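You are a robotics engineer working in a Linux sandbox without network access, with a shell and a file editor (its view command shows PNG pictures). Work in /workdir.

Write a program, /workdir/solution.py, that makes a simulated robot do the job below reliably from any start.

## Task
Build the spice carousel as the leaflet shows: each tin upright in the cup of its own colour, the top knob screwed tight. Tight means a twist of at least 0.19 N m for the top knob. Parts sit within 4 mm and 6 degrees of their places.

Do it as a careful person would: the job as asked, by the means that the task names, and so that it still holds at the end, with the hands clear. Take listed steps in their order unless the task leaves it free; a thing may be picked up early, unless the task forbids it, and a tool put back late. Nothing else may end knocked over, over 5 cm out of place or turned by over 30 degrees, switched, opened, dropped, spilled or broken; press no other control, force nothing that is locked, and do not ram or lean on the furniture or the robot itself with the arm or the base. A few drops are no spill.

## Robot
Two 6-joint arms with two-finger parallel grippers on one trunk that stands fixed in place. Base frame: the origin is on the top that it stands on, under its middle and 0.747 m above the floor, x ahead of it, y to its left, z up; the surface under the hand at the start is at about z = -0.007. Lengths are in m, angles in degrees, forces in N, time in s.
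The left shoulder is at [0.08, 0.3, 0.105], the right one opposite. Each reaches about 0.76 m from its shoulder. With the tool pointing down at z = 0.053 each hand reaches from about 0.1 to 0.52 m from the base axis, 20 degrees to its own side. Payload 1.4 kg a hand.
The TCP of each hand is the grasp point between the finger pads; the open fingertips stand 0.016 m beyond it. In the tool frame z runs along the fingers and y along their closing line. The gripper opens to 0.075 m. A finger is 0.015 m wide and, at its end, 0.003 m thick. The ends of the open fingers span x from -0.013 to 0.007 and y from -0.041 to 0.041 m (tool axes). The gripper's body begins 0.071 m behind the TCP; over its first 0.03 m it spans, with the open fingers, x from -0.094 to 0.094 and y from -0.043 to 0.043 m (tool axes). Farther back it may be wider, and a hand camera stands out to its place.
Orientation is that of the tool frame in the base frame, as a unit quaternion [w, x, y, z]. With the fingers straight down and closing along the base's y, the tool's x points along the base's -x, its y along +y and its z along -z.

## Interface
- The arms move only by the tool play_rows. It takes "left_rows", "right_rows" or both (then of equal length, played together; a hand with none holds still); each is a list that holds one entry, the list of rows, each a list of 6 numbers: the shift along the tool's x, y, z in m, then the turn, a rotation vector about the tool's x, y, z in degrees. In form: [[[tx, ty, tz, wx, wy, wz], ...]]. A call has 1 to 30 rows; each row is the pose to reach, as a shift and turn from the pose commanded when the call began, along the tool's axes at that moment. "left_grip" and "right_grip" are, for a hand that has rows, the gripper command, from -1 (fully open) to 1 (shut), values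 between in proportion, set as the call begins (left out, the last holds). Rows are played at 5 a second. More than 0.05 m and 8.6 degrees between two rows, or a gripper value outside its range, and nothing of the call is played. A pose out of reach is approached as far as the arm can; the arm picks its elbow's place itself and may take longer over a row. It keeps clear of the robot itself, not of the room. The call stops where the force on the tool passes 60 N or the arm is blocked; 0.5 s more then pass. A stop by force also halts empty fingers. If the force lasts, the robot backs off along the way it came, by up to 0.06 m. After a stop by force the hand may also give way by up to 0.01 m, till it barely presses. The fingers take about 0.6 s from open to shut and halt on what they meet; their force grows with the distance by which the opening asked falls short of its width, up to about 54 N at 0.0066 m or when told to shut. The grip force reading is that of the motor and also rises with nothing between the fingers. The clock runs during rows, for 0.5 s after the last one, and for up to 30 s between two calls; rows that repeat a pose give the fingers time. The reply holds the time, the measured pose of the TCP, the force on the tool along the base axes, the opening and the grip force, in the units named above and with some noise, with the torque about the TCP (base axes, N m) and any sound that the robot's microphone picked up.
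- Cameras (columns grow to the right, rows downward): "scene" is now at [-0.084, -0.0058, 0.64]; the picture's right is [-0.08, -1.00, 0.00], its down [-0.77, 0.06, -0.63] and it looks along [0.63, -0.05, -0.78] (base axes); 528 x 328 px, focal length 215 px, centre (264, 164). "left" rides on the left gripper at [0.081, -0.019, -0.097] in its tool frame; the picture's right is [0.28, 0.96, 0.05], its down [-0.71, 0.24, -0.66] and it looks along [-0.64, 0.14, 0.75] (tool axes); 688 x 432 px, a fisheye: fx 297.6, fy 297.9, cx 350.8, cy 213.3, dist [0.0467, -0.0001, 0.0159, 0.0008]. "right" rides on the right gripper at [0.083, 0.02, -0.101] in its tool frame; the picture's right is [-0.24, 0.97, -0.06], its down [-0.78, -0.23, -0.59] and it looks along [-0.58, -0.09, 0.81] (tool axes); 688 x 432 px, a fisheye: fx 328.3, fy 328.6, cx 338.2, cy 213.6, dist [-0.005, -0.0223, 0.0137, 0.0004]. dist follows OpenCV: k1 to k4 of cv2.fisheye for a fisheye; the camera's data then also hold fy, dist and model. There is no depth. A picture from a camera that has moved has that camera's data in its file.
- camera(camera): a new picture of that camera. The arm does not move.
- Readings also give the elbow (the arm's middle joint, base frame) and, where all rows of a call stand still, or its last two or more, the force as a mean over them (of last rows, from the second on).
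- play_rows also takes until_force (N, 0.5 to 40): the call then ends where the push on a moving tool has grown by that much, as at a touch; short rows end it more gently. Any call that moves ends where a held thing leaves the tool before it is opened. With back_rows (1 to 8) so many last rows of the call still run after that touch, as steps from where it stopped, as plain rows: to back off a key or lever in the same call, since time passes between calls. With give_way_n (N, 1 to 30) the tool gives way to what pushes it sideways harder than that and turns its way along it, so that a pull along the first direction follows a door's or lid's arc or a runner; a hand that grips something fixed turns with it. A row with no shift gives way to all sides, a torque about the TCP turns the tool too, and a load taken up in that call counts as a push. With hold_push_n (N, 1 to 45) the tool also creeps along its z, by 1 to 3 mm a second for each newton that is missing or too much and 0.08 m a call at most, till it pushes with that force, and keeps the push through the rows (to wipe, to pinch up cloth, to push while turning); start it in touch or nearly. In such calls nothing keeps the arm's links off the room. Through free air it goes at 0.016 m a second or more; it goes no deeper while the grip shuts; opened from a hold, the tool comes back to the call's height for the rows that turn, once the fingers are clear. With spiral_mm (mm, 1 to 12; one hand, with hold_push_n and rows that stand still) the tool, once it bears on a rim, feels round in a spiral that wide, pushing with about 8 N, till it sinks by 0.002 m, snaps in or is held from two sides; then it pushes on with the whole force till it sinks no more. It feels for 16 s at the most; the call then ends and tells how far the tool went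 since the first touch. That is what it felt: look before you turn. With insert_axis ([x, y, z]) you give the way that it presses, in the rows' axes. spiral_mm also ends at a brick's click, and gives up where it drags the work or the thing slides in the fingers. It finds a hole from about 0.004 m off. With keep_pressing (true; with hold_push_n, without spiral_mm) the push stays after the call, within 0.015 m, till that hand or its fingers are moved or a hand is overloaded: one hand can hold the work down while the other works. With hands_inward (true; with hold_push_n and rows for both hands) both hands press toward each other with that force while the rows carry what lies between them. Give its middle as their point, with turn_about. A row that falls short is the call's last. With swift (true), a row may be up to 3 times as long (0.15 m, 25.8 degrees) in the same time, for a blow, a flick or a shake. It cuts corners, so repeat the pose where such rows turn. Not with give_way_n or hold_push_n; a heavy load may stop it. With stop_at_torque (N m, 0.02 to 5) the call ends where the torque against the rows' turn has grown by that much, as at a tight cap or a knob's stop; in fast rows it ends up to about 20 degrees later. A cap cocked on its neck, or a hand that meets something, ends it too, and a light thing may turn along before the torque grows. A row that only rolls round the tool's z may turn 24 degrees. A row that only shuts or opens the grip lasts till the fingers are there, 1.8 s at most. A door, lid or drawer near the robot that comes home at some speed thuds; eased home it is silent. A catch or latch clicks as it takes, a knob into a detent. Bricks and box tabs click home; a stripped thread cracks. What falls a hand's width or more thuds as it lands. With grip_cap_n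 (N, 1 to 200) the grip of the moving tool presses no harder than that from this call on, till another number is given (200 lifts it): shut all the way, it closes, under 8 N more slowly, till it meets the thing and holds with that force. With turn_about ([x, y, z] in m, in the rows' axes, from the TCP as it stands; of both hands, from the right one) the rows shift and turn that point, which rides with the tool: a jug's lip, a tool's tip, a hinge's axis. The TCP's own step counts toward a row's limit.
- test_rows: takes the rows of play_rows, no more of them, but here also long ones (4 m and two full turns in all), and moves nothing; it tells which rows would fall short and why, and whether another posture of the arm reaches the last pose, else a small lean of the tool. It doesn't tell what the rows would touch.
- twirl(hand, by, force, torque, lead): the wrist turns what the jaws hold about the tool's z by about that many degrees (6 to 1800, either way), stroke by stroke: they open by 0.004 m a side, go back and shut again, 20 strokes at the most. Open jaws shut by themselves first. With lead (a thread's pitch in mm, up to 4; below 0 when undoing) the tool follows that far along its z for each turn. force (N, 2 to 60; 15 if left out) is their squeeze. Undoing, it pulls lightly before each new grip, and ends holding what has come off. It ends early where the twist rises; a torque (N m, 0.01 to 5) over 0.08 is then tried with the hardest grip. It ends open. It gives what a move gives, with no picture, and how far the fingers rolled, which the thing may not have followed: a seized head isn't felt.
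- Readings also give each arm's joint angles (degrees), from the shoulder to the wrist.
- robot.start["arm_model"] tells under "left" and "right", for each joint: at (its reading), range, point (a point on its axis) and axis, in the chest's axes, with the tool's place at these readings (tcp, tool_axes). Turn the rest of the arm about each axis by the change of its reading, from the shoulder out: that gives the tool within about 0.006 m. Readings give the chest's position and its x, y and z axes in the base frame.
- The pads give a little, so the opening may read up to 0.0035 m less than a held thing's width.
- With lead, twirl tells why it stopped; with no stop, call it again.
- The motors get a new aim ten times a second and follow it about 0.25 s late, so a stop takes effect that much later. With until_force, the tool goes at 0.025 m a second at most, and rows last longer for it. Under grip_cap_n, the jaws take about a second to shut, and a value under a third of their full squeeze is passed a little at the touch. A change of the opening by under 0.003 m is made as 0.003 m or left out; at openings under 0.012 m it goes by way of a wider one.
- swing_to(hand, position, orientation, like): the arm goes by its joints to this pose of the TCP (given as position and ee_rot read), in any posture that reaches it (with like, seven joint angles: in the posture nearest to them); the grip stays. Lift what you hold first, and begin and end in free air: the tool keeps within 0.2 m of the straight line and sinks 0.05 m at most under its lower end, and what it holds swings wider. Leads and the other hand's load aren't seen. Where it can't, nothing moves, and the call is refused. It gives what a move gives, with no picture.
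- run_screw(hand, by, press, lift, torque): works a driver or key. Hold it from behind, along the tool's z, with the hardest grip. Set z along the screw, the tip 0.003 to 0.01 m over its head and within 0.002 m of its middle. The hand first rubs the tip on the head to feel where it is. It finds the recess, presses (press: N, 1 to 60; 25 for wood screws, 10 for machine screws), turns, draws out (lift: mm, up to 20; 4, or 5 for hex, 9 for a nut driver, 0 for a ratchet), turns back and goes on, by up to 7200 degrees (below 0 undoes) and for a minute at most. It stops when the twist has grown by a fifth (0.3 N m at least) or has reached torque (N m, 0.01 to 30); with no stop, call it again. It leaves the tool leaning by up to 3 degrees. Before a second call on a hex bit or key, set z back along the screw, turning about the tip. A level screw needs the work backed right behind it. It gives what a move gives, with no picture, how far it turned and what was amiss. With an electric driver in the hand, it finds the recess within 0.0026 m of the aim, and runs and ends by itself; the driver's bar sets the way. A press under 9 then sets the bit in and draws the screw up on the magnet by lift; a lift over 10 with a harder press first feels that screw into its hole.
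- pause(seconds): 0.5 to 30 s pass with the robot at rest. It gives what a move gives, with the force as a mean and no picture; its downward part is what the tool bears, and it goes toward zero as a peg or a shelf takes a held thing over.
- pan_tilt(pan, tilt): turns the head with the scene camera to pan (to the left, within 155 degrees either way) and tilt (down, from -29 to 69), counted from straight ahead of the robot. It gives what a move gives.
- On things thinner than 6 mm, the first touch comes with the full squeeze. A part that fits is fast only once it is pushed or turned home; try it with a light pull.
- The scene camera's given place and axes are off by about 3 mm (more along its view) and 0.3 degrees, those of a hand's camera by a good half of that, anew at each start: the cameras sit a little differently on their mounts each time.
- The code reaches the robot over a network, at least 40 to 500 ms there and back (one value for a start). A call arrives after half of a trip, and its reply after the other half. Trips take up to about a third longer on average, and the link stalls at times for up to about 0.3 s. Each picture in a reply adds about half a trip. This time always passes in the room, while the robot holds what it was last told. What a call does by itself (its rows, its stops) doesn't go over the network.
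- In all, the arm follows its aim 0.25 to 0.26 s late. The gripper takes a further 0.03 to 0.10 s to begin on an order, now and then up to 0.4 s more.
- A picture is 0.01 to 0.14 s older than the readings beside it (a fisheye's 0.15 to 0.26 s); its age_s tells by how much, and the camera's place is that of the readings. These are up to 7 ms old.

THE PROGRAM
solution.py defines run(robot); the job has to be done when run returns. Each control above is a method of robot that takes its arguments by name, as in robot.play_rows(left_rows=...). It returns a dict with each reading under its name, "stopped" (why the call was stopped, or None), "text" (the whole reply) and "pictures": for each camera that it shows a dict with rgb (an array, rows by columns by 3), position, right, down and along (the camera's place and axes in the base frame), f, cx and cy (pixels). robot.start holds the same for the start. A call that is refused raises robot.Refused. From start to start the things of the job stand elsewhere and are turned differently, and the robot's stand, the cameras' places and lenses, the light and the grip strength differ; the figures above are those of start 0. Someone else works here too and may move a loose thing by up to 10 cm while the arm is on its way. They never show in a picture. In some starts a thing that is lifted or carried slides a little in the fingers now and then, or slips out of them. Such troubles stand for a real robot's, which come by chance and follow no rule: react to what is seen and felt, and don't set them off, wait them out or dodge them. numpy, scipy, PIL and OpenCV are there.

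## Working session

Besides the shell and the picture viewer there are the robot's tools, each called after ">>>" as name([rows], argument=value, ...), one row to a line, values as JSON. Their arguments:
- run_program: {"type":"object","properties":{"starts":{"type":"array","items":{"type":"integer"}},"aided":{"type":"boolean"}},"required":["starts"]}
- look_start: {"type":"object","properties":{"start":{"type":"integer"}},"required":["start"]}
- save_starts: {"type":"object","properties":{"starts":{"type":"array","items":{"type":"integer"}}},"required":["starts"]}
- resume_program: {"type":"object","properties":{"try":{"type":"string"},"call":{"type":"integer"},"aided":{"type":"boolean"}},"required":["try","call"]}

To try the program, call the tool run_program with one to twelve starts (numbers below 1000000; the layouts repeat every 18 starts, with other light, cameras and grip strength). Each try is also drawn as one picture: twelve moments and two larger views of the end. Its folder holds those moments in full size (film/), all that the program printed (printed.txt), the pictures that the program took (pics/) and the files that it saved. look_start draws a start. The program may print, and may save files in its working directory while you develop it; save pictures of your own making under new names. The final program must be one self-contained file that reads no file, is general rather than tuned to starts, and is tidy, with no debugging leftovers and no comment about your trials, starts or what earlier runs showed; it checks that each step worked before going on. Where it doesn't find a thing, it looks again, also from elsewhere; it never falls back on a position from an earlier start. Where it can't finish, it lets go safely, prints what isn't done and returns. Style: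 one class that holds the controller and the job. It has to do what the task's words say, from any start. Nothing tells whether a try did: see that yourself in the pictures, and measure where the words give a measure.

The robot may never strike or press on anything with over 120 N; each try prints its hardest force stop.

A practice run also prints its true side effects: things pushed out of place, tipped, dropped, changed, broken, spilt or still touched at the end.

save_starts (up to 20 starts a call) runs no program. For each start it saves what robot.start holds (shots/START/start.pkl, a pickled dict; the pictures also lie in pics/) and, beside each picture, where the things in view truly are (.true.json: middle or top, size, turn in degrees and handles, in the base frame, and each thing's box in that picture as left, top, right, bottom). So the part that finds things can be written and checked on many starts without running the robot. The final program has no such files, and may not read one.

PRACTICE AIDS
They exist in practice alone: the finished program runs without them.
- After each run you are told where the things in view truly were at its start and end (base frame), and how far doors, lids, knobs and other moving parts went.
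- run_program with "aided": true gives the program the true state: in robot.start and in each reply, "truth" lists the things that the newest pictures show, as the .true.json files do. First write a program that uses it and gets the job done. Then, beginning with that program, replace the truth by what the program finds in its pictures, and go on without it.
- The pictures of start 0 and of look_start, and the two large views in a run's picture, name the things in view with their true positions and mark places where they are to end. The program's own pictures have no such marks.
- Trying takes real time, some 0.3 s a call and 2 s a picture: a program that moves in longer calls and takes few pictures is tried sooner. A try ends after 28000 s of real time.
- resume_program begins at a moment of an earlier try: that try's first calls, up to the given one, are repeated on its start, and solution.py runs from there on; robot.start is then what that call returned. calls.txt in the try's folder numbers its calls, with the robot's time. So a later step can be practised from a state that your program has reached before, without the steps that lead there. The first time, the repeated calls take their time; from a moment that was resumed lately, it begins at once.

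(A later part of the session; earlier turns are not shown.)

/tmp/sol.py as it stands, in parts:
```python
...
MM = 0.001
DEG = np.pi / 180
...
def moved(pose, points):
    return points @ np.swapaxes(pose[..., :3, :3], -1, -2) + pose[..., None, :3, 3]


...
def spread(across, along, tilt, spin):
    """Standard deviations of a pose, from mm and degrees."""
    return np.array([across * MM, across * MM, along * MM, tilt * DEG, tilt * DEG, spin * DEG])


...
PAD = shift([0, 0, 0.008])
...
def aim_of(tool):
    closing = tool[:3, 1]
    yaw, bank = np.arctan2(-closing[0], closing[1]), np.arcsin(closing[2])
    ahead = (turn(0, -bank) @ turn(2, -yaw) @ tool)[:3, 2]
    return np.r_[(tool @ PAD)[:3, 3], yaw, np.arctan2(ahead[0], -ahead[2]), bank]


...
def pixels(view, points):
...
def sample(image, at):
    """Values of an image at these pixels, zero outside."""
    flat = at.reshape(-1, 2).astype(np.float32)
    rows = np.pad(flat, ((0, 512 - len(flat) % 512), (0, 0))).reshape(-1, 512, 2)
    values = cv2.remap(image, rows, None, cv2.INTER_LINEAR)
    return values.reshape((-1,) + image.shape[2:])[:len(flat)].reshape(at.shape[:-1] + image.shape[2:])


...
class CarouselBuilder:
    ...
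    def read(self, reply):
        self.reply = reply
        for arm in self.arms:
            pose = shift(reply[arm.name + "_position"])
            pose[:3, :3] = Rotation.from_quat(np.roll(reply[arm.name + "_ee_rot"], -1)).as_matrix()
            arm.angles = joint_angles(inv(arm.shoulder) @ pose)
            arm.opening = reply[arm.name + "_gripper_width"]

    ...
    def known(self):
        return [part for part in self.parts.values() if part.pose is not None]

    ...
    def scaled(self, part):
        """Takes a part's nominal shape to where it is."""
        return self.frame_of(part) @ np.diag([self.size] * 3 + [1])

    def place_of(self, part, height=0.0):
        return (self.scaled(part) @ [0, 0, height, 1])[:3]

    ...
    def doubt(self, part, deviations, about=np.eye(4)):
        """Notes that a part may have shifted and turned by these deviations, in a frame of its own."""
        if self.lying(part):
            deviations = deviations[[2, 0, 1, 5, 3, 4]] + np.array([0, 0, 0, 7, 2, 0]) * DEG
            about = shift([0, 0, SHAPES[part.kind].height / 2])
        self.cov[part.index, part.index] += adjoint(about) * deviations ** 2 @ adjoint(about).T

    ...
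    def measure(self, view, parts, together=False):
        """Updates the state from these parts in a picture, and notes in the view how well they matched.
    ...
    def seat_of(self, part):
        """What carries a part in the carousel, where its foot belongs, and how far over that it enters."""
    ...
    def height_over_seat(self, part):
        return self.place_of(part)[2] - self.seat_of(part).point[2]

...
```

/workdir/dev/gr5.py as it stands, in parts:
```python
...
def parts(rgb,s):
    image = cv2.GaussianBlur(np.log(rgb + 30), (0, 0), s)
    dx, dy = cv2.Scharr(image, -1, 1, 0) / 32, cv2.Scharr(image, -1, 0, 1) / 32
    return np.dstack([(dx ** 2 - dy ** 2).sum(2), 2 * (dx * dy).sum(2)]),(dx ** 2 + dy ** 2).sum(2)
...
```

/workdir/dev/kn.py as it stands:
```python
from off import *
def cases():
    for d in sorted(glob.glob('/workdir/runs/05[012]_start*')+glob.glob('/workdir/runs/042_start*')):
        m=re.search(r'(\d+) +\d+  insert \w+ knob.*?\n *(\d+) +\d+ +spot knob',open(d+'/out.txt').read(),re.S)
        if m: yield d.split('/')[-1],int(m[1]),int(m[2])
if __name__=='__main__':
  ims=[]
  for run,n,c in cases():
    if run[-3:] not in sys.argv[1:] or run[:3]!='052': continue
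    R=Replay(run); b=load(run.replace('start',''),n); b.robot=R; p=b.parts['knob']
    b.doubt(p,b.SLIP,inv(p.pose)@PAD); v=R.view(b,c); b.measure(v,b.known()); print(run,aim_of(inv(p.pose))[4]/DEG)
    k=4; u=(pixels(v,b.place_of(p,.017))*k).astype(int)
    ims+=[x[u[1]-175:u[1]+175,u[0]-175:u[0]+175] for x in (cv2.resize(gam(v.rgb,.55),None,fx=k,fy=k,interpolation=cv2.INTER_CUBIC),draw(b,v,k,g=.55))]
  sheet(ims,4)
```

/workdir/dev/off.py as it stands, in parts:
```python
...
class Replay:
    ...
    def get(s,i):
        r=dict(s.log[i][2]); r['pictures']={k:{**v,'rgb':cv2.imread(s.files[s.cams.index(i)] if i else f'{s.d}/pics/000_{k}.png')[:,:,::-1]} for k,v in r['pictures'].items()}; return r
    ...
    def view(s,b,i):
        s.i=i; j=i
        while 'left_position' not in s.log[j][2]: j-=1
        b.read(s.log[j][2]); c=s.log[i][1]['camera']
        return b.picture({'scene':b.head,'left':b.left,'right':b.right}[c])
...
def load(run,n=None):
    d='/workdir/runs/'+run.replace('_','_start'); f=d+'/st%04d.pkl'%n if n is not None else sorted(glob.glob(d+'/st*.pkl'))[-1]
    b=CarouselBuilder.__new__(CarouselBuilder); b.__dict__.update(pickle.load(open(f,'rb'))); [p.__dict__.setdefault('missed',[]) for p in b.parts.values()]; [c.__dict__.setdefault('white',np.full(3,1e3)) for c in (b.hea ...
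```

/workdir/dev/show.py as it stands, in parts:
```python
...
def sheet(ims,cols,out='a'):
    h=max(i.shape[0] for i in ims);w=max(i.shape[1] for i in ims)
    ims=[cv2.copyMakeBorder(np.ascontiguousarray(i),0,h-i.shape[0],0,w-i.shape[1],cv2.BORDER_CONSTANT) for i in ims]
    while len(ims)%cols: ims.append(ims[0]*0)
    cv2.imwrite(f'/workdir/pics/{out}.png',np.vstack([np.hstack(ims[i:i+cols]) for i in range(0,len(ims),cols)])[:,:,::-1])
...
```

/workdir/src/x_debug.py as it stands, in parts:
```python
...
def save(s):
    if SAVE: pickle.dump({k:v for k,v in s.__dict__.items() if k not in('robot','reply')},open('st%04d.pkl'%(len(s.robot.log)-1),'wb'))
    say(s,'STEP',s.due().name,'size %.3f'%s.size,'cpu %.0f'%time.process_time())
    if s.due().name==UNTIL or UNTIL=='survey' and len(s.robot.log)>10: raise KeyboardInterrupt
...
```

```bash
cd /workdir && for d in runs/05[012]_start*; do echo "== $d"; awk '/insert .* knob/{f=1} f&&/spot knob|on_thread|   h |Trying|STOP/{print} /on_thread True/{exit}' $d/out.txt | cut -c1-150 | head -14; done | head -220
```

```text
== runs/050_start144
 753 1309   spot knob 0.68 #168 E(-0.8 -3.9 -0.0)t0 (1 -0 22)(-0 43 0)
 757 1314    h (15.2) depth (-3.4) lag (-0.1 0.2 -0.6) F [1.1, 0.3, 0.1] (380 196 216)t1 (380 195 95)t0
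 758 1315    h (10.2) depth (1.6) lag (0.3 -0.8 5.6) F [0.3, 0.8, 2.3] (380 195 211)t0 (380 195 95)t0
 759 1321    h (9.9) depth (2.0) lag (2.1 -1.5 5.2) F [-1.7, 0.5, 3.8] (381 195 211)t0 (380 195 95)t0
 760 1327    h (9.6) depth (2.2) lag (1.9 -1.1 5.0) F [-0.2, 0.1, 0.9] (380 195 211)t0 (380 195 95)t0
 761 1327   spot knob 0.73 #169 E(0.4 -4.3 0.1)t0 (1 -0 22)(-0 47 1)
 761 1327    h (9.5) depth (2.3) lag (2.2 -0.6 4.9) F [-0.2, 0.1, 0.9] (380 195 211)t0 (380 195 95)t0
 761 1327   on_thread True (0.9 -0.0 -2.3) 2.4 TRUE(0.0 0.0)t0
== runs/050_start145
 663 1200   spot knob 0.60 #138 E(-3.0 -0.9 2.8)t0 (-2 -0 25)(0 41 0)
 666 1204    h (16.9) depth (-4.4) lag (0.1 0.3 0.4) F [0.7, -0.1, 1.0] (284 169 227)t3 (284 168 97)t0
 667 1206    h (11.6) depth (0.8) lag (-0.5 0.0 6.3) F [-0.5, -0.3, 2.1] (283 168 222)t4 (284 168 97)t0
 668 1212    h (8.9) depth (3.5) lag (-0.2 -1.0 3.6) F [-0.4, -0.8, 2.3] (284 168 218)t0 (284 168 97)t0
 669 1212   spot knob 0.67 #139 E(-3.4 -1.1 3.6)t0 (-2 -0 25)(-0 46 0)
 669 1212    h (9.0) depth (3.4) lag (0.2 -0.0 3.9) F [-0.4, -0.8, 2.3] (284 168 218)t0 (284 168 97)t0
 669 1212   on_thread True (-0.9 0.5 -3.4) 3.4 TRUE(0.0 0.0)t0
== runs/050_start146
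 732 1592   spot knob 0.57 #165 E(5.5 3.0 0.7)t0 (-1 -0 24)(-0 41 1)
 735 1597    h (16.2) depth (-4.0) lag (-0.4 0.2 0.0) F [0.5, 0.0, 0.2] (324 166 221)t3 (326 165 96)t0
 736 1599    h (8.1) depth (4.0) lag (0.2 -0.5 3.1) F [0.4, -0.1, 1.4] (325 165 213)t5 (326 165 96)t0
 737 1599   spot knob 0.57 #166 E(5.5 3.2 1.2)t5 (-2 -0 24)(-0 42 1)
 737 1599    h (8.7) depth (3.5) lag (0.0 -0.3 3.5) F [0.4, -0.1, 1.4] (325 165 213)t5 (326 165 96)t0
 737 1599   on_thread True (0.2 -0.4 -3.5) 0.2 TRUE(-1.0 0.0)t5
== runs/050_start147
 616 1281   spot knob 0.69 #126 E(5.3 -1.0 0.9)t0 (-0 0 24)(0 39 0)
 625 1291    h (16.1) depth (-4.7) lag (0.5 -0.6 0.7) F [-0.4, 0.0, -0.3] (227 171 211)t2 (227 171 93)t0
 626 1293    h (10.7) depth (0.7) lag (0.5 -0.6 6.5) F [-0.8, 0.8, 2.7] (228 171 206)t2 (227 171 93)t0
 627 1299    h (6.5) depth (4.9) lag (0.0 -1.2 2.3) F [-0.1, 1.5, 0.3] (227 171 202)t0 (227 171 93)t0
 628 1299   spot knob 0.62 #127 E(6.0 -1.1 0.6)t0 (-0 0 24)(0 41 0)
 628 1299    h (6.8) depth (4.6) lag (0.6 -1.1 2.5) F [-0.1, 1.5, 0.3] (227 171 202)t0 (227 171 93)t0
 628 1299   on_thread True (0.3 -0.6 -4.6) 1.3 TRUE(0.0 0.0)t0
== runs/050_start148
 633 1266   spot knob 0.71 #140 E(-0.8 -0.9 0.4)t0 (-1 0 21)(0 38 0)
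 637 1272    h (15.0) depth (-3.6) lag (-0.0 0.3 -0.4) F [0.1, 0.3, 0.3] (315 112 213)t0 (313 110 96)t0
 638 1274    h (11.7) depth (-0.3) lag (-0.3 0.2 7.5) F [0.4, 0.2, 2.4] (315 112 209)t1 (313 110 96)t0
 639 1280    h (12.0) depth (-0.6) lag (3.0 -3.2 7.7) F [-0.2, 0.3, 2.8] (318 108 210)t2 (313 110 96)t0
 640 1286    h (12.1) depth (-0.7) lag (3.4 -3.2 7.8) F [0.8, 0.4, 2.3] (318 108 210)t2 (313 110 96)t0
 641 1292    h (11.8) depth (-0.4) lag (4.0 -2.8 7.5) F [-1.4, -0.3, 1.4] (319 109 210)t2 (313 110 96)t0
 643 1294   spot knob 0.70 #141 E(-0.5 -1.7 -0.7)t0 (-1 0 21)(-0 38 0)
 645 1297    h (15.2) depth (-3.8) lag (0.0 -0.6 -0.2) F [0.3, -0.1, 0.2] (315 108 213)t0 (313 110 96)t0
 646 1299    h (11.5) depth (-0.1) lag (-0.2 -0.4 7.3) F [-0.3, 0.6, 2.8] (315 109 209)t1 (313 110 96)t0
 647 1305    h (11.5) depth (-0.1) lag (2.4 -2.3 7.3) F [-0.6, 0.7, 3.4] (318 107 210)t2 (313 110 96)t0
 648 1311    h (11.7) depth (-0.3) lag (4.6 -3.5 7.4) F [-0.3, 0.3, 2.2] (320 105 210)t2 (313 110 96)t0
 649 1317    h (11.6) depth (-0.2) lag (3.5 -3.4 7.3) F [-0.7, 1.2, 3.9] (319 106 210)t1 (313 110 96)t0
 651 1319   spot knob 0.80 #142 E(-0.7 -1.2 -0.1)t0 (-1 -0 21)(-0 40 0)
 653 1322    h (15.5) depth (-4.1) lag (-0.5 -0.1 0.1) F [0.3, 0.0, 0.3] (311 112 213)t1 (313 110 96)t0
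== runs/050_start149
 632 1337   spot knob 0.77 #136 E(-0.7 0.6 1.9)t0 (0 -0 24)(-0 38 -0)
 638 1346    h (16.4) depth (-4.6) lag (0.2 0.3 0.6) F [-0.6, -0.9, -0.5] (177 95 218)t0 (177 94 95)t0
 639 1347    h (11.8) depth (0.0) lag (0.1 0.2 7.2) F [-0.2, 1.0, 1.2] (177 95 213)t1 (177 94 95)t0
 640 1353    h (7.4) depth (4.5) lag (3.3 -2.3 2.7) F [1.6, 0.5, 0.7] (181 92 208)t0 (181 92 95)t0
 641 1353   spot knob 0.70 #137 E(-0.7 -0.1 2.2)t0 (1 -0 24)(-0 38 -0)
 641 1353    h (6.9) depth (4.9) lag (3.9 -2.5 2.5) F [1.6, 0.5, 0.7] (181 92 208)t0 (181 92 95)t0
 641 1353   on_thread True (0.0 0.5 -4.9) 0.5 TRUE(0.0 0.0)t0
== runs/050_start150
 634 1199   spot knob 0.61 #135 E(-1.6 -1.7 0.9)t0 (-1 -1 26)(-0 41 -0)
 638 1205    h (15.5) depth (-3.7) lag (-0.5 0.2 -0.3) F [-0.6, -0.8, 0.3] (286 185 221)t3 (288 184 99)t0
 639 1207    h (7.6) depth (4.1) lag (0.9 -0.1 3.1) F [1.5, -0.4, 0.9] (288 184 213)t0 (288 184 99)t0
 640 1207   spot knob 0.51 #136 E(-2.5 -1.4 1.4)t0 (-1 -0 26)(-0 42 0)
 640 1207    h (7.9) depth (3.9) lag (0.9 -0.4 2.9) F [1.5, -0.4, 0.9] (288 184 213)t0 (288 184 99)t0
 640 1207   on_thread True (0.1 0.0 -3.9) 1.2 TRUE(0.0 0.0)t0
== runs/050_start151
 595 1086   spot knob 0.68 #131 E(-1.6 -1.7 -0.6)t0 (-1 0 24)(-0 44 1)
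 598 1090    h (17.2) depth (-4.6) lag (-0.1 -0.0 0.6) F [0.7, -0.3, 0.3] (235 164 239)t0 (234 164 108)t0
 599 1092    h (11.8) depth (0.9) lag (-0.0 0.2 6.3) F [-0.9, -0.5, 1.1] (235 164 234)t1 (234 164 108)t0
 600 1098    h (7.5) depth (5.1) lag (-0.2 -0.7 2.1) F [-1.3, -0.3, 1.2] (234 164 230)t0 (234 164 108)t0
 601 1098   spot knob 0.69 #132 E(-1.7 -1.3 -0.7)t0 (-0 -0 24)(-0 47 3)
 601 1098    h (7.9) depth (4.7) lag (0.5 -0.7 2.2) F [-1.3, -0.3, 1.2] (234 164 230)t0 (234 164 108)t0
 601 1098   on_thread True (-0.2 0.6 -4.7) 2.3 TRUE(0.0 0.0)t0
== runs/050_start154
 616 1097   spot knob 0.63 #134 E(5.1 0.0 0.5)t1 (0 -0 25)(0 38 -0)
 621 1103    h (16.2) depth (-3.9) lag (0.2 -0.1 -0.1) F [0.0, -0.2, 0.4] (169 19 222)t0 (170 18 96)t0
 622 1104    h (7.0) depth (5.3) lag (-0.0 -0.2 1.9) F [1.0, 1.0, 0.9] (170 18 213)t0 (170 18 96)t0
 623 1104   spot knob 0.52 #135 E(5.6 -0.2 -0.1)t0 (1 -0 25)(-0 39 -0)
 623 1104    h (7.2) depth (5.1) lag (-0.0 -0.2 2.1) F [1.0, 1.0, 0.9] (170 18 213)t0 (170 18 96)t0
 623 1104   on_thread True (-0.3 -0.4 -5.1) 0.4 TRUE(0.0 0.0)t0
== runs/050_start159
 577 1079   spot knob 0.70 #120 E(-1.0 0.2 2.3)t0 (-1 -0 24)(0 38 -0)
 580 1083    h (16.4) depth (-4.8) lag (-0.1 0.2 0.8) F [0.2, 0.2, 0.2] (239 351 214)t1 (239 352 92)t0
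 581 1085    h (6.1) depth (5.5) lag (0.9 -0.2 1.7) F [0.8, 0.1, 1.7] (239 352 204)t0 (239 352 92)t0
 582 1085   spot knob 0.68 #121 E(0.3 -0.2 2.3)t0 (-1 -0 24)(0 38 -0)
 582 1085    h (6.6) depth (5.0) lag (0.7 0.4 2.3) F [0.8, 0.1, 1.7] (239 352 204)t0 (239 352 92)t0
 582 1085   on_thread True (1.1 0.9 -5.0) 0.7 TRUE(0.0 0.0)t0
== runs/051_start152
 602 1112   spot knob 0.56 #134 E(1.3 0.4 0.4)t1 (-2 -0 26)(0 45 0)
 609 1123    h (16.3) depth (-4.1) lag (0.0 -0.4 0.1) F [-0.3, 1.1, -1.0] (323 216 230)t7 (324 216 104)t0
 610 1124    h (12.1) depth (0.2) lag (0.3 -0.5 7.0) F [-1.7, 0.3, -0.2] (323 215 226)t8 (324 216 104)t0
 611 1130    h (12.6) depth (-0.3) lag (2.6 -1.5 7.5) F [0.9, -0.1, 2.7] (325 215 227)t8 (324 216 104)t0
 612 1136    h (12.7) depth (-0.4) lag (3.6 -1.2 7.6) F [0.8, 0.6, 2.6] (327 215 227)t8 (324 216 104)t0
 613 1142    h (12.8) depth (-0.6) lag (3.7 -2.3 7.7) F [-1.1, 0.6, 0.8] (327 214 227)t9 (324 216 104)t0
 615 1144   spot knob 0.69 #135 E(2.2 0.4 0.4)t7 (-2 -0 26)(0 40 0)
 618 1149    h (15.5) depth (-3.2) lag (-0.1 -0.1 -0.7) F [1.0, 0.2, -0.5] (324 215 230)t1 (324 216 104)t0
 619 1151    h (11.4) depth (0.8) lag (-0.3 -0.6 6.3) F [0.5, 0.4, 2.5] (324 215 226)t3 (324 216 104)t0
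 620 1157    h (11.9) depth (0.4) lag (4.3 -0.8 6.7) F [-0.5, 0.5, 2.4] (329 215 226)t3 (324 216 104)t0
 621 1163    h (11.9) depth (0.4) lag (4.8 -1.1 6.7) F [1.1, 1.2, 2.6] (330 214 226)t3 (324 216 104)t0
 622 1168    h (12.0) depth (0.3) lag (4.6 0.5 6.9) F [0.9, 0.5, 2.3] (330 217 226)t3 (324 216 104)t0
 624 1170   spot knob 0.51 #136 E(2.3 -0.4 -0.1)t2 (-3 -0 26)(-0 44 -0)
 628 1177    h (15.9) depth (-3.7) lag (-0.4 -0.1 -0.3) F [0.1, 0.4, -0.4] (319 217 231)t5 (324 216 104)t0
== runs/051_start153
 673 1315   spot knob 0.72 #146 E(1.7 -0.9 -1.2)t1 (-1 -0 23)(-0 38 1)
 682 1326    h (17.2) depth (-4.8) lag (0.4 0.2 0.8) F [-1.2, -1.1, -1.3] (264 211 235)t1 (264 211 107)t0
 683 1328    h (10.0) depth (2.5) lag (-0.3 0.5 4.7) F [-0.7, -0.5, 2.5] (263 211 228)t4 (264 211 107)t0
 684 1328   spot knob 0.57 #147 E(1.8 -0.6 -1.7)t4 (-1 -0 23)(-0 37 1)
 684 1328    h (9.3) depth (3.1) lag (-0.2 0.5 4.0) F [-0.7, -0.5, 2.5] (263 211 228)t4 (264 211 107)t0
 684 1328   on_thread True (0.4 -0.1 -3.1) 2.2 TRUE(-1.0 0.0)t4
== runs/051_start155
 591 1063   spot knob 0.65 #124 E(-6.2 -4.5 3.7)t0 (-1 -0 24)(0 39 -0)
 595 1068    h (16.0) depth (-4.3) lag (0.1 -0.5 0.3) F [-1.4, -0.2, 0.8] (272 116 214)t1 (272 117 92)t0
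 596 1070    h (8.0) depth (3.7) lag (-0.3 -0.3 3.5) F [2.0, -1.5, 1.9] (272 117 205)t0 (272 117 92)t0
 597 1070   spot knob 0.64 #125 E(-5.8 -5.3 4.2)t0 (-1 -0 25)(-0 39 -0)
 597 1070    h (7.6) depth (4.1) lag (-0.1 -0.7 3.1) F [2.0, -1.5, 1.9] (272 117 205)t0 (272 117 92)t0
 597 1070   on_thread True (0.1 -0.8 -4.1) 0.2 TRUE(0.0 0.0)t0
== runs/051_start156
 652 1241   spot knob 0.68 #142 E(2.2 4.0 -1.2)t0 (-2 -0 23)(0 38 0)
 659 1250    h (16.0) depth (-3.9) lag (0.3 0.3 -0.1) F [-0.1, 1.1, -0.2] (292 127 226)t1 (291 127 101)t0
 660 1252    h (8.6) depth (3.5) lag (-0.7 -0.9 3.7) F [0.3, 0.6, 3.0] (291 127 218)t0 (291 127 101)t0
 661 1252   spot knob 0.54 #143 E(1.6 3.4 -0.7)t0 (-2 -0 23)(0 39 0)
 661 1252    h (8.9) depth (3.2) lag (-0.3 -0.1 3.9) F [0.3, 0.6, 3.0] (291 127 218)t0 (291 127 101)t0
 661 1252   on_thread True (-0.4 0.1 -3.2) 0.8 TRUE(0.0 0.0)t0
== runs/051_start157
 612 1152   spot knob 0.76 #126  (-1 -0 23)(-0 45 1)
 617 1159    h (14.9) depth (-3.8) lag (-0.2 -0.3 -0.2) F [-0.1, -0.1, 0.6] (336 189 89)t0
 618 1161    h (6.2) depth (4.9) lag (0.2 -0.7 2.3) F [0.0, 1.7, 1.5] (336 189 89)t0
 619 1161   spot knob 0.72 #127  (-1 -0 23)(-0 47 1)
 619 1161    h (6.2) depth (4.9) lag (0.7 -0.2 2.3) F [0.0, 1.7, 1.5] (336 189 89)t0
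 619 1161   on_thread True (-0.2 -0.1 -4.9) 2.0 
== runs/051_start158
 634 1164   spot knob 0.79 #150 E(3.4 6.2 -1.8)t0 (-0 -0 25)(-0 40 1)
 638 1170    h (16.0) depth (-3.7) lag (-0.1 0.4 -0.3) F [-0.9, 0.3, -0.4] (276 158 228)t3 (276 157 102)t0
 639 1172    h (12.7) depth (-0.4) lag (0.1 0.6 7.6) F [-1.4, 0.0, 1.0] (276 157 225)t4 (276 157 102)t0
 640 1177    h (6.6) depth (5.7) lag (0.5 -0.1 1.5) F [-0.7, -3.0, 0.2] (276 157 219)t0 (276 157 102)t0
 641 1177   spot knob 0.69 #151 E(3.9 5.6 -1.8)t0 (-0 -0 25)(-0 44 3)
 641 1177    h (6.7) depth (5.6) lag (0.2 0.0 1.2) F [-0.7, -3.0, 0.2] (276 157 219)t0 (276 157 102)t0
 641 1177   on_thread True (-0.5 0.5 -5.6) 2.4 TRUE(0.0 0.0)t0
== runs/051_start160
 578 1055   spot knob 0.76 #124 E(-0.5 -1.7 1.8)t0 (-1 -0 26)(0 38 -0)
 582 1060    h (15.3) depth (-3.9) lag (-0.5 -0.1 -0.1) F [-1.2, -0.8, -0.1] (294 121 206)t0 (295 120 88)t0
 583 1062    h (6.5) depth (4.8) lag (0.0 -0.3 2.4) F [-0.4, -0.5, 2.5] (295 120 197)t0 (295 120 88)t0
 584 1062   spot knob 0.65 #125 E(-0.8 -1.3 2.3)t0 (-1 -0 26)(-0 38 0)
 584 1062    h (7.1) depth (4.2) lag (0.3 -0.0 3.0) F [-0.4, -0.5, 2.5] (295 120 197)t0 (295 120 88)t0
 584 1062   on_thread True (0.3 -0.0 -4.2) 0.1 TRUE(0.0 0.0)t0
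== runs/051_start161
 624 1306   spot knob 0.50 #130 E(-0.2 2.0 2.1)t1 (0 0 24)(0 36 1)
 628 1312    h (15.7) depth (-3.5) lag (-0.4 0.1 -0.5) F [0.0, 0.4, -0.1] (171 122 222)t2 (171 121 97)t0
 629 1314    h (12.2) depth (0.0) lag (-1.0 0.4 7.2) F [0.1, 1.2, 3.2] (171 123 219)t2 (171 121 97)t0
 630 1320    h (9.1) depth (3.1) lag (-0.6 -0.7 4.1) F [0.1, -0.6, 1.1] (171 121 215)t0 (171 121 97)t0
 631 1320   spot knob 0.54 #131 E(-0.7 2.1 2.6)t0 (-0 0 24)(0 36 1)
 631 1320    h (9.2) depth (3.0) lag (-0.2 -0.5 4.4) F [0.1, -0.6, 1.1] (171 121 215)t0 (171 121 97)t0
 631 1320   on_thread True (-0.1 -1.5 -3.0) 1.4 TRUE(0.0 0.0)t0
== runs/051_start162
 663 1122   spot knob 0.69 #153 E(-2.3 -1.3 0.9)t1 (-1 -0 22)(-0 46 0)
 672 1132    h (16.6) depth (-4.7) lag (-0.3 0.2 0.7) F [-0.3, -0.9, -0.9] (382 195 219)t3 (384 195 95)t0
 673 1134    h (9.0) depth (2.8) lag (1.4 -0.6 4.4) F [0.9, 0.1, 0.7] (384 195 211)t0 (384 195 95)t0
 674 1134   spot knob 0.68 #154 E(-3.2 -1.3 1.2)t0 (0 0 22)(-0 51 -0)
 674 1134    h (9.0) depth (2.9) lag (1.6 -0.6 4.2) F [0.9, 0.1, 0.7] (384 195 211)t0 (384 195 95)t0
 674 1134   on_thread True (-0.6 -0.1 -2.9) 4.1 TRUE(0.0 0.0)t0
== runs/051_start164
 753 1259   spot knob 0.50 #159 E(-3.5 1.1 1.5)t0 (-1 0 23)(0 43 0)
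 757 1264    h (15.6) depth (-3.5) lag (0.2 -0.1 -0.5) F [1.1, -0.7, 0.4] (326 166 221)t5 (326 165 96)t0
 758 1266    h (11.8) depth (0.3) lag (-0.1 -0.2 6.9) F [0.0, 0.6, 1.4] (326 166 217)t6 (326 165 96)t0
 759 1272    h (12.3) depth (-0.2) lag (3.3 -2.0 7.3) F [1.1, 0.2, 2.9] (330 164 218)t7 (326 165 96)t0
 760 1277    h (11.9) depth (0.1) lag (3.2 -0.2 7.0) F [-0.8, 0.3, 3.9] (330 167 218)t7 (326 165 96)t0
 761 1283    h (11.9) depth (0.1) lag (4.5 -0.5 7.0) F [0.5, 1.0, 3.2] (331 166 218)t6 (326 165 96)t0
 763 1285   spot knob 0.62 #160 E(-3.3 1.2 2.1)t5 (-1 0 23)(0 44 -0)
 766 1289    h (16.2) depth (-4.1) lag (0.0 -0.3 0.1) F [0.8, -0.4, 0.6] (327 163 222)t5 (326 165 96)t0
 767 1290    h (12.1) depth (-0.0) lag (-0.2 -0.0 7.2) F [0.0, -0.4, 2.5] (327 163 218)t7 (326 165 96)t0
 768 1296    h (12.2) depth (-0.1) lag (2.5 -1.5 7.2) F [-1.0, 0.7, 3.4] (330 163 218)t7 (326 165 96)t0
 769 1302    h (12.2) depth (-0.1) lag (2.2 -1.6 7.3) F [1.1, 0.3, 2.3] (330 163 218)t7 (326 165 96)t0
 770 1308    h (12.2) depth (-0.1) lag (3.1 -1.5 7.3) F [0.7, 1.8, 0.9] (331 163 218)t7 (326 165 96)t0
 772 1309   spot knob 0.61 #161 E(-3.0 0.9 1.4)t5 (-2 0 24)(-0 44 -0)
 776 1314    h (16.7) depth (-4.6) lag (0.1 -0.4 0.6) F [0.2, -0.2, -0.9] (323 167 223)t5 (326 165 96)t0
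== runs/051_start165
== runs/051_start167
 585 1201   spot knob 0.73 #127 E(-0.1 2.4 2.5)t0 (-1 0 25)(0 38 -1)
 588 1206    h (15.8) depth (-3.9) lag (-0.4 0.4 -0.1) F [1.1, 1.2, 1.3] (177 91 217)t1 (176 90 95)t0
 589 1207    h (7.0) depth (4.9) lag (-0.7 -0.7 2.3) F [0.3, 0.4, 1.3] (176 90 208)t0 (176 90 95)t0
 590 1207   spot knob 0.70 #128 E(-0.1 2.8 2.7)t0 (-1 0 25)(-0 38 -1)
 590 1207    h (7.1) depth (4.8) lag (-0.6 -0.6 2.6) F [0.3, 0.4, 1.3] (176 90 208)t0 (176 90 95)t0
 590 1207   on_thread True (-0.5 -0.4 -4.8) 0.3 TRUE(0.0 0.0)t0
== runs/052_start152
 711 1423   spot knob 0.60 #159 E(2.9 0.3 -0.9)t1 (-3 -0 26)(-0 41 -0)
 714 1429    h (16.0) depth (-3.7) lag (0.1 0.0 -0.3) F [0.5, -0.2, 0.6] (322 218 231)t3 (324 216 104)t0
 715 1430    h (6.4) depth (5.9) lag (1.5 -0.7 1.3) F [0.4, -0.2, -0.4] (323 216 221)t4 (324 216 104)t0
 716 1430   spot knob 0.57 #160 E(3.3 0.2 -0.4)t4 (-4 -0 26)(0 42 0)
 716 1430    h (6.4) depth (5.9) lag (1.3 -0.3 1.4) F [0.4, -0.2, -0.4] (323 216 221)t4 (324 216 104)t0
 716 1430   on_thread True (1.8 -0.5 -5.9) 0.3 TRUE(-1.0 0.0)t4
== runs/052_start162
 670 1162   spot knob 0.66 #149 E(-3.1 -0.4 1.8)t0 (1 -0 24)(0 41 1)
 673 1166    h (15.4) depth (-3.6) lag (-0.1 -0.0 -0.4) F [-0.3, 0.0, -0.1] (382 196 217)t4 (383 195 95)t0
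 674 1167    h (10.9) depth (1.0) lag (1.4 -1.4 6.2) F [-0.4, 0.3, 0.1] (384 194 212)t4 (383 195 95)t0
 675 1173    h (10.0) depth (1.9) lag (1.0 -1.1 5.3) F [-1.2, 1.2, 2.3] (384 195 211)t0 (384 195 95)t0
 676 1179    h (9.9) depth (1.9) lag (1.2 -0.9 5.3) F [-0.4, 0.6, 0.8] (384 195 211)t0 (384 195 95)t0
 677 1185    h (9.9) depth (1.9) lag (1.3 -0.6 5.3) F [-1.0, 0.1, 2.8] (384 195 211)t0 (384 195 95)t0
 679 1186   spot knob 0.63 #150 E(-2.0 -0.6 1.0)t0 (0 -0 25)(0 43 3)
 682 1191    h (16.5) depth (-4.7) lag (0.0 0.2 0.7) F [-0.6, -0.1, -0.3] (384 195 219)t9 (383 195 95)t0
 683 1192    h (12.3) depth (-0.5) lag (-0.0 -0.2 7.7) F [-1.0, 1.1, 2.5] (385 195 215)t10 (383 195 95)t0
 684 1198    h (12.7) depth (-0.9) lag (2.8 -1.1 8.1) F [0.0, 0.1, 2.7] (388 194 215)t9 (383 195 95)t0
 685 1204    h (12.6) depth (-0.8) lag (3.9 -1.1 8.0) F [-0.8, 0.8, 2.0] (389 194 215)t7 (384 195 95)t0
 686 1210    h (12.3) depth (-0.4) lag (3.8 -1.8 7.6) F [0.7, -0.1, 0.6] (388 193 214)t5 (384 195 95)t0
 688 1211   spot knob 0.71 #151 E(-2.6 -1.1 1.2)t4 (-0 -0 25)(-0 46 3)
 690 1214    h (15.6) depth (-3.7) lag (0.0 -0.3 -0.3) F [0.5, 0.2, -0.3] (379 196 217)t6 (384 195 95)t0
== runs/052_start163
 645 1309   spot knob 0.68 #138 E(0.3 1.6 2.2)t1 (-1 0 26)(0 45 0)
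 648 1315    h (16.7) depth (-4.2) lag (-0.4 0.1 0.2) F [0.7, -0.6, 0.5] (283 169 226)t7 (284 168 97)t0
 649 1317    h (13.1) depth (-0.7) lag (-0.3 0.5 7.8) F [-0.9, 0.6, 1.7] (284 169 223)t9 (284 168 97)t0
 650 1323    h (14.1) depth (-1.6) lag (3.3 -1.8 8.7) F [0.6, 0.8, 2.9] (288 167 223)t9 (284 168 97)t0
 651 1329    h (14.2) depth (-1.7) lag (4.1 -2.0 8.8) F [0.8, 0.3, 3.2] (288 166 224)t9 (284 168 97)t0
 652 1335    h (13.8) depth (-1.4) lag (3.7 0.0 8.5) F [0.2, 0.4, 2.9] (288 169 223)t9 (284 168 97)t0
 654 1337   spot knob 0.77 #139 E(0.0 1.1 1.8)t7 (-1 -0 26)(0 44 1)
 662 1348    h (15.3) depth (-2.8) lag (0.2 0.1 -1.2) F [0.8, 0.9, 0.7] (286 167 225)t6 (284 168 97)t0
 663 1350    h (13.2) depth (-0.7) lag (-0.5 0.6 7.8) F [-0.4, -0.1, 1.3] (285 167 223)t7 (284 168 97)t0
 664 1356    h (14.0) depth (-1.5) lag (3.1 -2.2 8.6) F [-0.3, 1.1, 0.9] (289 164 223)t8 (284 168 97)t0
 665 1362    h (14.0) depth (-1.5) lag (3.4 -2.1 8.6) F [1.4, -0.1, 0.5] (289 165 223)t8 (284 168 97)t0
 666 1368    h (14.0) depth (-1.6) lag (5.3 -1.8 8.7) F [0.5, 0.8, 1.8] (291 165 223)t8 (284 168 97)t0
 668 1370   spot knob 0.73 #140 E(1.0 1.1 2.2)t6 (-1 -0 26)(-0 44 1)
 670 1374    h (17.0) depth (-4.5) lag (-0.3 -0.1 0.5) F [0.8, 0.2, 0.2] (281 169 226)t5 (284 168 97)t0
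== runs/052_start164
 803 1477   spot knob 0.69 #172 E(-4.4 1.7 3.0)t0 (-1 -0 25)(-0 44 0)
 806 1482    h (15.5) depth (-3.5) lag (0.0 -0.1 -0.5) F [0.3, 0.1, 0.5] (327 164 221)t6 (327 164 96)t0
```

```bash
cd /workdir/dev && OMP_NUM_THREADS=1 python kn.py 163 164 152 162 && cat ../runs/053_start180/printed.txt
```

```text
052_start152 41.21566107842715
052_start162 40.931786548989756
052_start163 52.351886799038006
052_start164 43.77036202365512
Trying again: stopped in row 24 (left hand): the held thing left the tool; the commanded pose is now the measured one
Trying again: the knob is not in the hand
Trying again: not all parts can be found
Trying again: stopped in row 8 (left hand): the held thing left the tool; the commanded pose is now the measured one
Trying again: the knob is not in the hand
Trying again: stopped in row 8 (left hand): the held thing left the tool; the commanded pose is now the measured one
Trying again: the knob is not in the hand
Trying again: stopped in row 5 (left hand): the held thing left the tool; the commanded pose is now the measured one
Trying again: the knob is not in the hand
The carousel is built. The knob was tightened with 0.34 N m.
```

View /workdir/pics/a.png

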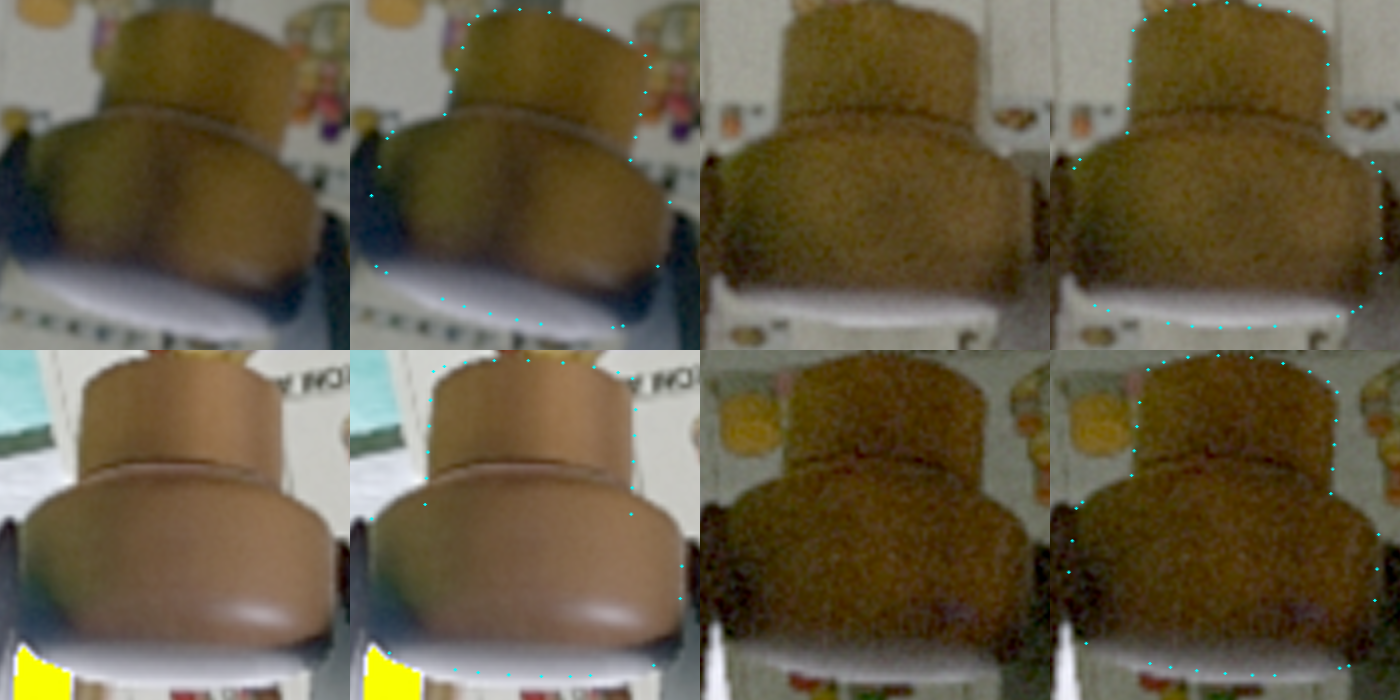

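```bash
cd /workdir/dev && cat > kn2.py <<'E'
from kn import *
ims=[]
for run,n,c in cases():
    if run[-3:] not in sys.argv[1:]: continue
    R=Replay(run); b=load(run.replace('start',''),n); b.robot=R; p=b.parts['knob']
    a0=aim_of(inv(p.pose))
    b.cov[p.index]=0; b.cov[:,p.index]=0; b.doubt(p,spread(2,2,.1,.1))
    v=R.view(b,c); b.measure(v,b.known())
    P=b.scaled(p); e=(inv(P)@v.pose)[:3,3]; print(run,a0[4]/DEG,'eye r,z',norm(e[:2])/MM,e[2]/MM)
    u=np.array([-e[1],e[0],0])/norm(e[:2])
    k=12; rr=np.arange(-22,22,1/k); zz=np.arange(40,-6,-1/k)
    pts=(rr[None,:,None]*u+zz[:,None,None]*np.array([0,0,1]))*MM
    im=gam(sample(v.rgb,pixels(v,moved(P,pts.reshape(-1,3))).reshape(len(zz),len(rr),2)),.6).copy()
    for r in range(-20,21,5):
        for z in range(-5,40,5): cv2.circle(im,(int((r+22)*k),int((40-z)*k)),1+(z==0 or r==0),(0,255,255),-1)
    ims.append(im)
sheet(ims[:6],3)
E
OMP_NUM_THREADS=1 python kn2.py 163 149 155 160 167
```

```text
050_start149 38.02444976767198 eye r,z 131.39653235326642 60.057226009626625
051_start155 38.134770335666744 eye r,z 134.05579135735522 63.49333896863221
051_start160 38.13565453745608 eye r,z 128.39353519955716 64.75726867322159
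051_start167 38.129074285916225 eye r,z 126.58843190744001 63.55750700419574
052_start163 38.04889337655585 eye r,z 128.24720294877358 55.555901482088636
```

View /workdir/pics/a.png

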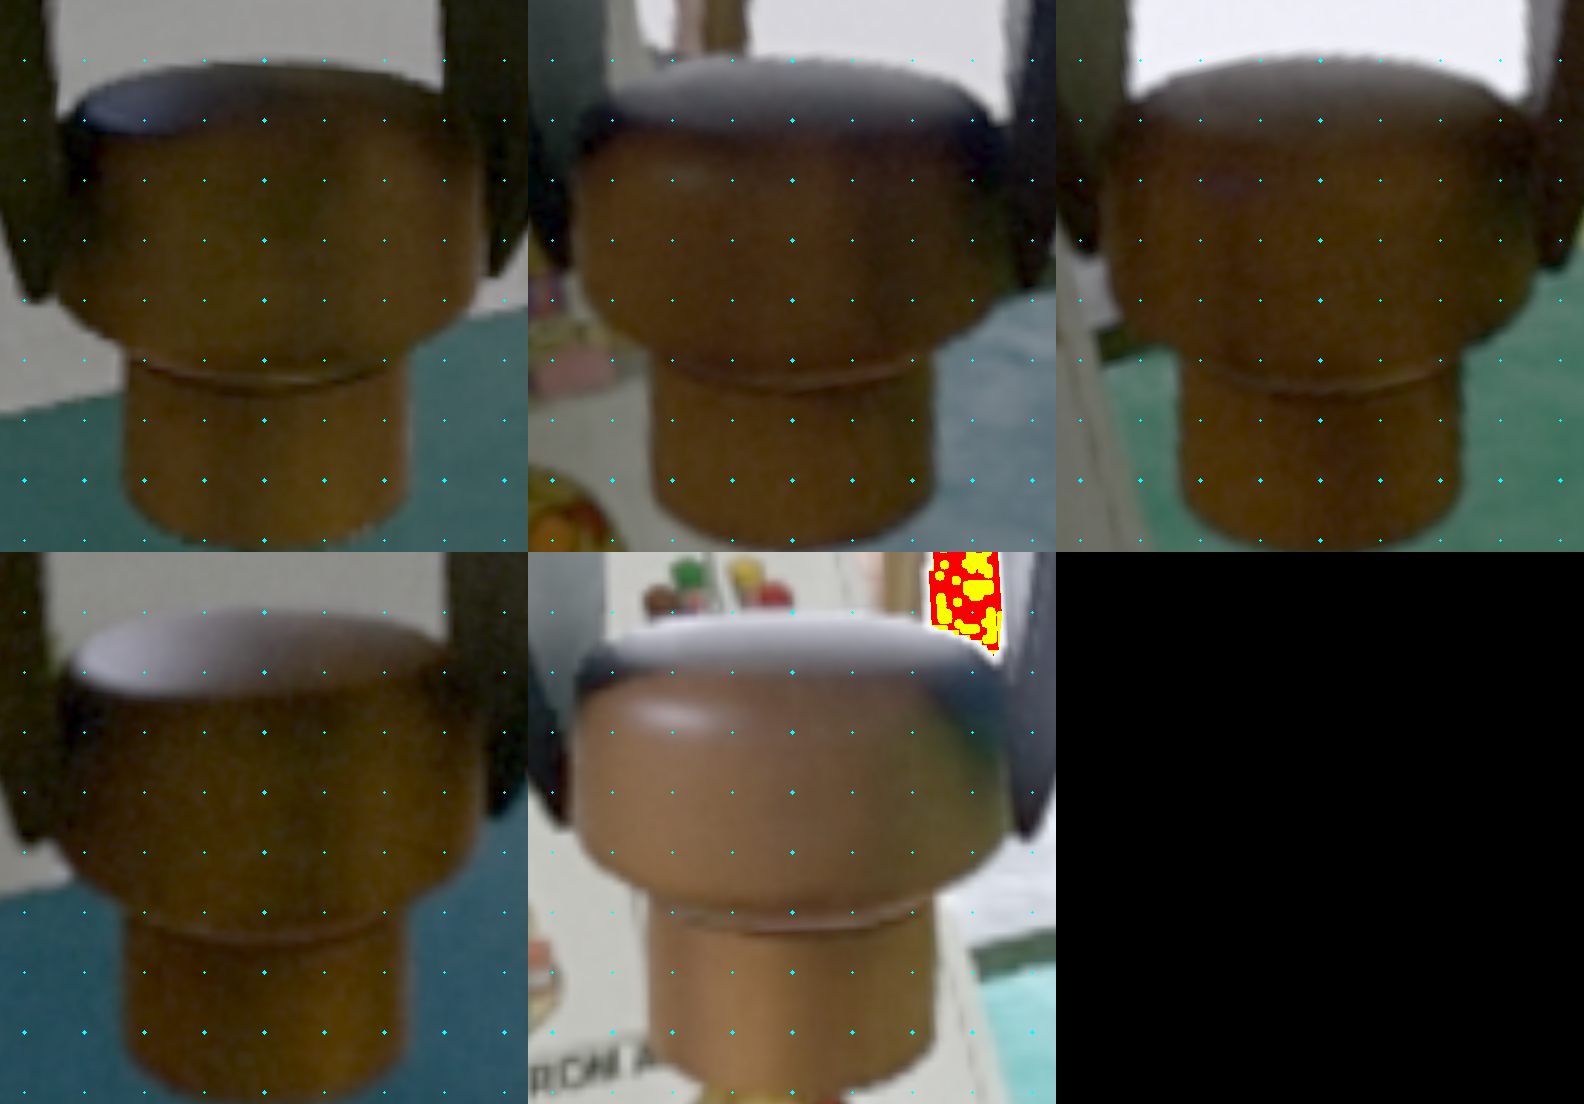

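```bash
cd /workdir/dev && grep -n "SLIP" ../src/[a-w]*.py && cat > kn3.py <<'E'
from kn import *
for run,n,c in cases():
    txt=open('/workdir/runs/'+run+'/out.txt').read()
    seg=txt[re.search(r'\n *%d +\d+ +spot knob'%c,txt).end():]; seg=seg[:seg.index('spot knob')]
    hs=re.findall(r'(\d+) +\d+ +h .*?\] \((\d+) (-?\d+) (\d+)\)t(\d+) \(',seg)
    ok=re.search(r'\] \(\d+ -?\d+ (\d+)\)t\d+ \([^\n]*\n[^\n]*on_thread True',txt)
    if not hs or not ok: continue
    R=Replay(run); out=run+' true over thread %d |'%(int(hs[-1][3])-int(ok[1]))
    for pitch in (2.5,0.5):
        b=load(run.replace('start',''),n); b.robot=R; p=b.parts['knob']; a0=aim_of(inv(p.pose))[4]/DEG
        S_=b.SLIP.copy(); S_[4]=pitch*DEG
        b.cov[p.index]=0; b.cov[:,p.index]=0; b.doubt(p,spread(1,0,.5,1)); b.doubt(p,1.5*S_,inv(p.pose)@PAD); b.doubt(p,S_,inv(p.pose)@PAD)
        v=R.view(b,c); b.measure(v,b.known())
        b.read(R.log[int(hs[-1][0])][2])
        out+=' dp %5.1f m %.2f depth %5.1f xy %s |'%(aim_of(inv(p.pose))[4]/DEG-a0,v.match.get('knob',-1),(b.seat_of(p).depth-b.height_over_seat(p))/MM,np.round((b.place_of(p)-b.seat_of(p).point)[:2]/MM,1))
    print(out,'size %.3f'%b.size)
E
OMP_NUM_THREADS=1 python kn3.py; grep -n "left the tool" ../runs/053_start180/calls.txt | cut -c1-300; tail -3 ../runs/053_start180/calls.txt | cut -c1-300
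```

```text
../src/b_init.py:6:    SLIP = np.array([MM, 0.3 * MM, MM, 0.6 * DEG, 2.5 * DEG, 0.6 * DEG])  # how a part shifts between the pads
../src/g_hand.py:98:        self.doubt(part, 1.5 * self.SLIP, inv(part.pose) @ PAD)
../src/g_hand.py:123:        self.doubt(part, self.SLIP, inv(part.pose) @ PAD)
../src/g_hand.py:125:        if not self.spot(view, part, 5 * self.SLIP, inv(part.pose) @ PAD):
050_start144 true over thread 0 | dp  -1.7 m 0.64 depth   1.6 xy [ 1.8 -0.9] | dp   0.0 m 0.69 depth   2.5 xy [ 3.5 -1.3] | size 0.987
050_start145 true over thread 0 | dp   4.1 m 0.61 depth   3.5 xy [-0.2 -1. ] | dp   1.6 m 0.58 depth   3.6 xy [ 0.6 -1.4] | size 1.034
050_start146 true over thread 0 | dp   3.0 m 0.57 depth   4.0 xy [ 0.4 -0.7] | dp   1.2 m 0.55 depth   4.1 xy [ 1.2 -1.1] | size 1.012
050_start147 true over thread 0 | dp   1.2 m 0.71 depth   4.9 xy [-0.  -1.4] | dp   0.6 m 0.72 depth   5.0 xy [ 0.2 -1.7] | size 0.950
050_start148 true over thread 4 | dp   0.1 m 0.71 depth  -0.2 xy [ 4.6 -3.5] | dp   0.0 m 0.71 depth  -0.2 xy [ 4.7 -3.6] | size 0.951
050_start149 true over thread 0 | dp  -0.3 m 0.77 depth   4.5 xy [ 3.1 -2.1] | dp  -0.2 m 0.77 depth   4.5 xy [ 3.1 -2.2] | size 0.985
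050_start150 true over thread 0 | dp   3.0 m 0.65 depth   4.3 xy [ 1.3 -0.3] | dp   0.8 m 0.64 depth   4.4 xy [ 2.1 -0.8] | size 0.981
050_start151 true over thread 0 | dp   0.3 m 0.75 depth   5.1 xy [-0.1 -0.5] | dp  -0.4 m 0.69 depth   5.0 xy [-0.  -0.7] | size 1.052
050_start154 true over thread 0 | dp   0.2 m 0.63 depth   5.2 xy [-0.2 -0.2] | dp   0.1 m 0.63 depth   5.2 xy [-0.2 -0.2] | size 1.022
050_start159 true over thread 0 | dp  -0.0 m 0.73 depth   5.4 xy [ 1.  -0.2] | dp   0.1 m 0.70 depth   5.4 xy [ 1.  -0.1] | size 0.970
051_start152 true over thread 6 | dp   6.2 m 0.57 depth  -0.4 xy [ 5.1 -2.7] | dp   1.8 m 0.53 depth  -0.1 xy [ 7.6 -3.5] | size 1.021
051_start153 true over thread 0 | dp   0.5 m 0.73 depth   2.5 xy [0.1 0.4] | dp   0.2 m 0.62 depth   2.5 xy [0.1 0.4] | size 1.039
051_start155 true over thread 0 | dp   0.3 m 0.67 depth   3.5 xy [-0.3 -0.4] | dp   0.2 m 0.66 depth   3.6 xy [-0.2 -0.5] | size 0.976
051_start156 true over thread 0 | dp   0.5 m 0.66 depth   3.5 xy [-0.9 -1.1] | dp   0.5 m 0.73 depth   3.5 xy [-0.9 -1.1] | size 1.008
051_start158 true over thread 0 | dp   2.4 m 0.76 depth   5.7 xy [1.4 0.5] | dp   0.7 m 0.73 depth   5.6 xy [1.8 0.2] | size 1.025
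051_start160 true over thread 0 | dp  -0.3 m 0.77 depth   4.8 xy [ 0.3 -0.4] | dp  -0.2 m 0.76 depth   4.8 xy [ 0.3 -0.4] | size 0.946
051_start161 true over thread 0 | dp   0.8 m 0.61 depth   4.1 xy [-0.4 -2.1] | dp  -0.4 m 0.59 depth   3.4 xy [-0.6 -1.3] | size 1.018
051_start162 true over thread 0 | dp   1.6 m 0.70 depth   3.0 xy [ 2.5 -0.8] | dp   1.5 m 0.72 depth   2.8 xy [ 1.9 -0.7] | size 0.986
051_start164 true over thread 4 | dp   3.5 m 0.56 depth   0.2 xy [ 6.2 -1.1] | dp   1.2 m 0.54 depth   0.3 xy [ 7.3 -1.6] | size 1.007
051_start167 true over thread 0 | dp   0.3 m 0.74 depth   4.8 xy [-0.8 -0.8] | dp   0.3 m 0.75 depth   4.8 xy [-0.8 -0.7] | size 0.986
052_start152 true over thread 0 | dp   3.3 m 0.58 depth   5.9 xy [ 1.4 -0.7] | dp   1.0 m 0.57 depth   6.3 xy [ 2.9 -1.2] | size 1.022
052_start162 true over thread 0 | dp  -2.9 m 0.65 depth   1.9 xy [ 1.7 -0.5] | dp   1.0 m 0.67 depth   3.3 xy [ 2.9 -0.6] | size 0.986
052_start163 true over thread 4 | dp  14.3 m 0.59 depth  -0.7 xy [2.9 0.7] | dp   2.2 m 0.62 depth  -1.3 xy [ 6.7 -1.2] | size 1.041
052_start164 true over thread 4 | dp   5.4 m 0.67 depth  -0.1 xy [ 3.7 -0.9] | dp   1.2 m 0.67 depth   0.2 xy [ 5.9 -1.9] | size 1.005
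052_start165 true over thread 0 | dp   1.5 m 0.77 depth   5.1 xy [-0.1 -0.2] | dp   0.8 m 0.78 depth   5.2 xy [ 0.2 -0.5] | size 0.948
052_start166 true over thread 0 | dp  -1.2 m 0.66 depth   3.1 xy [ 0.5 -1.5] | dp  -0.0 m 0.62 depth   3.0 xy [ 0.  -1.2] | size 0.951
052_start168 true over thread 0 | dp   5.0 m 0.74 depth   3.8 xy [ 1.6 -1.6] | dp   0.3 m 0.57 depth   2.3 xy [ 0.2 -0.9] | size 0.984
052_start169 true over thread 0 | dp   0.5 m 0.75 depth   5.2 xy [-0.3 -0.7] | dp   0.3 m 0.75 depth   5.2 xy [-0.2 -0.7] | size 1.057
052_start170 true over thread 0 | dp   4.0 m 0.59 depth   4.4 xy [1.  0.2] | dp  -0.4 m 0.54 depth   3.6 xy [1.1 0.1] | size 1.016
052_start171 true over thread 0 | dp   1.4 m 0.63 depth   3.4 xy [ 0.6 -1.1] | dp  -0.1 m 0.62 depth   3.2 xy [ 0.8 -1.1] | size 1.042
052_start172 true over thread 0 | dp  -0.8 m 0.72 depth   5.2 xy [-0.3 -0.2] | dp  -0.5 m 0.69 depth   5.2 xy [-0.3 -0.2] | size 1.016
052_start173 true over thread 0 | dp   0.5 m 0.66 depth   3.7 xy [-1.9 -1.6] | dp   0.3 m 0.66 depth   3.8 xy [-1.8 -1.7] | size 0.980
1113 2432.2 s play_rows
1114 2436.9 s play_rows
1115 2437.2 s camera
```

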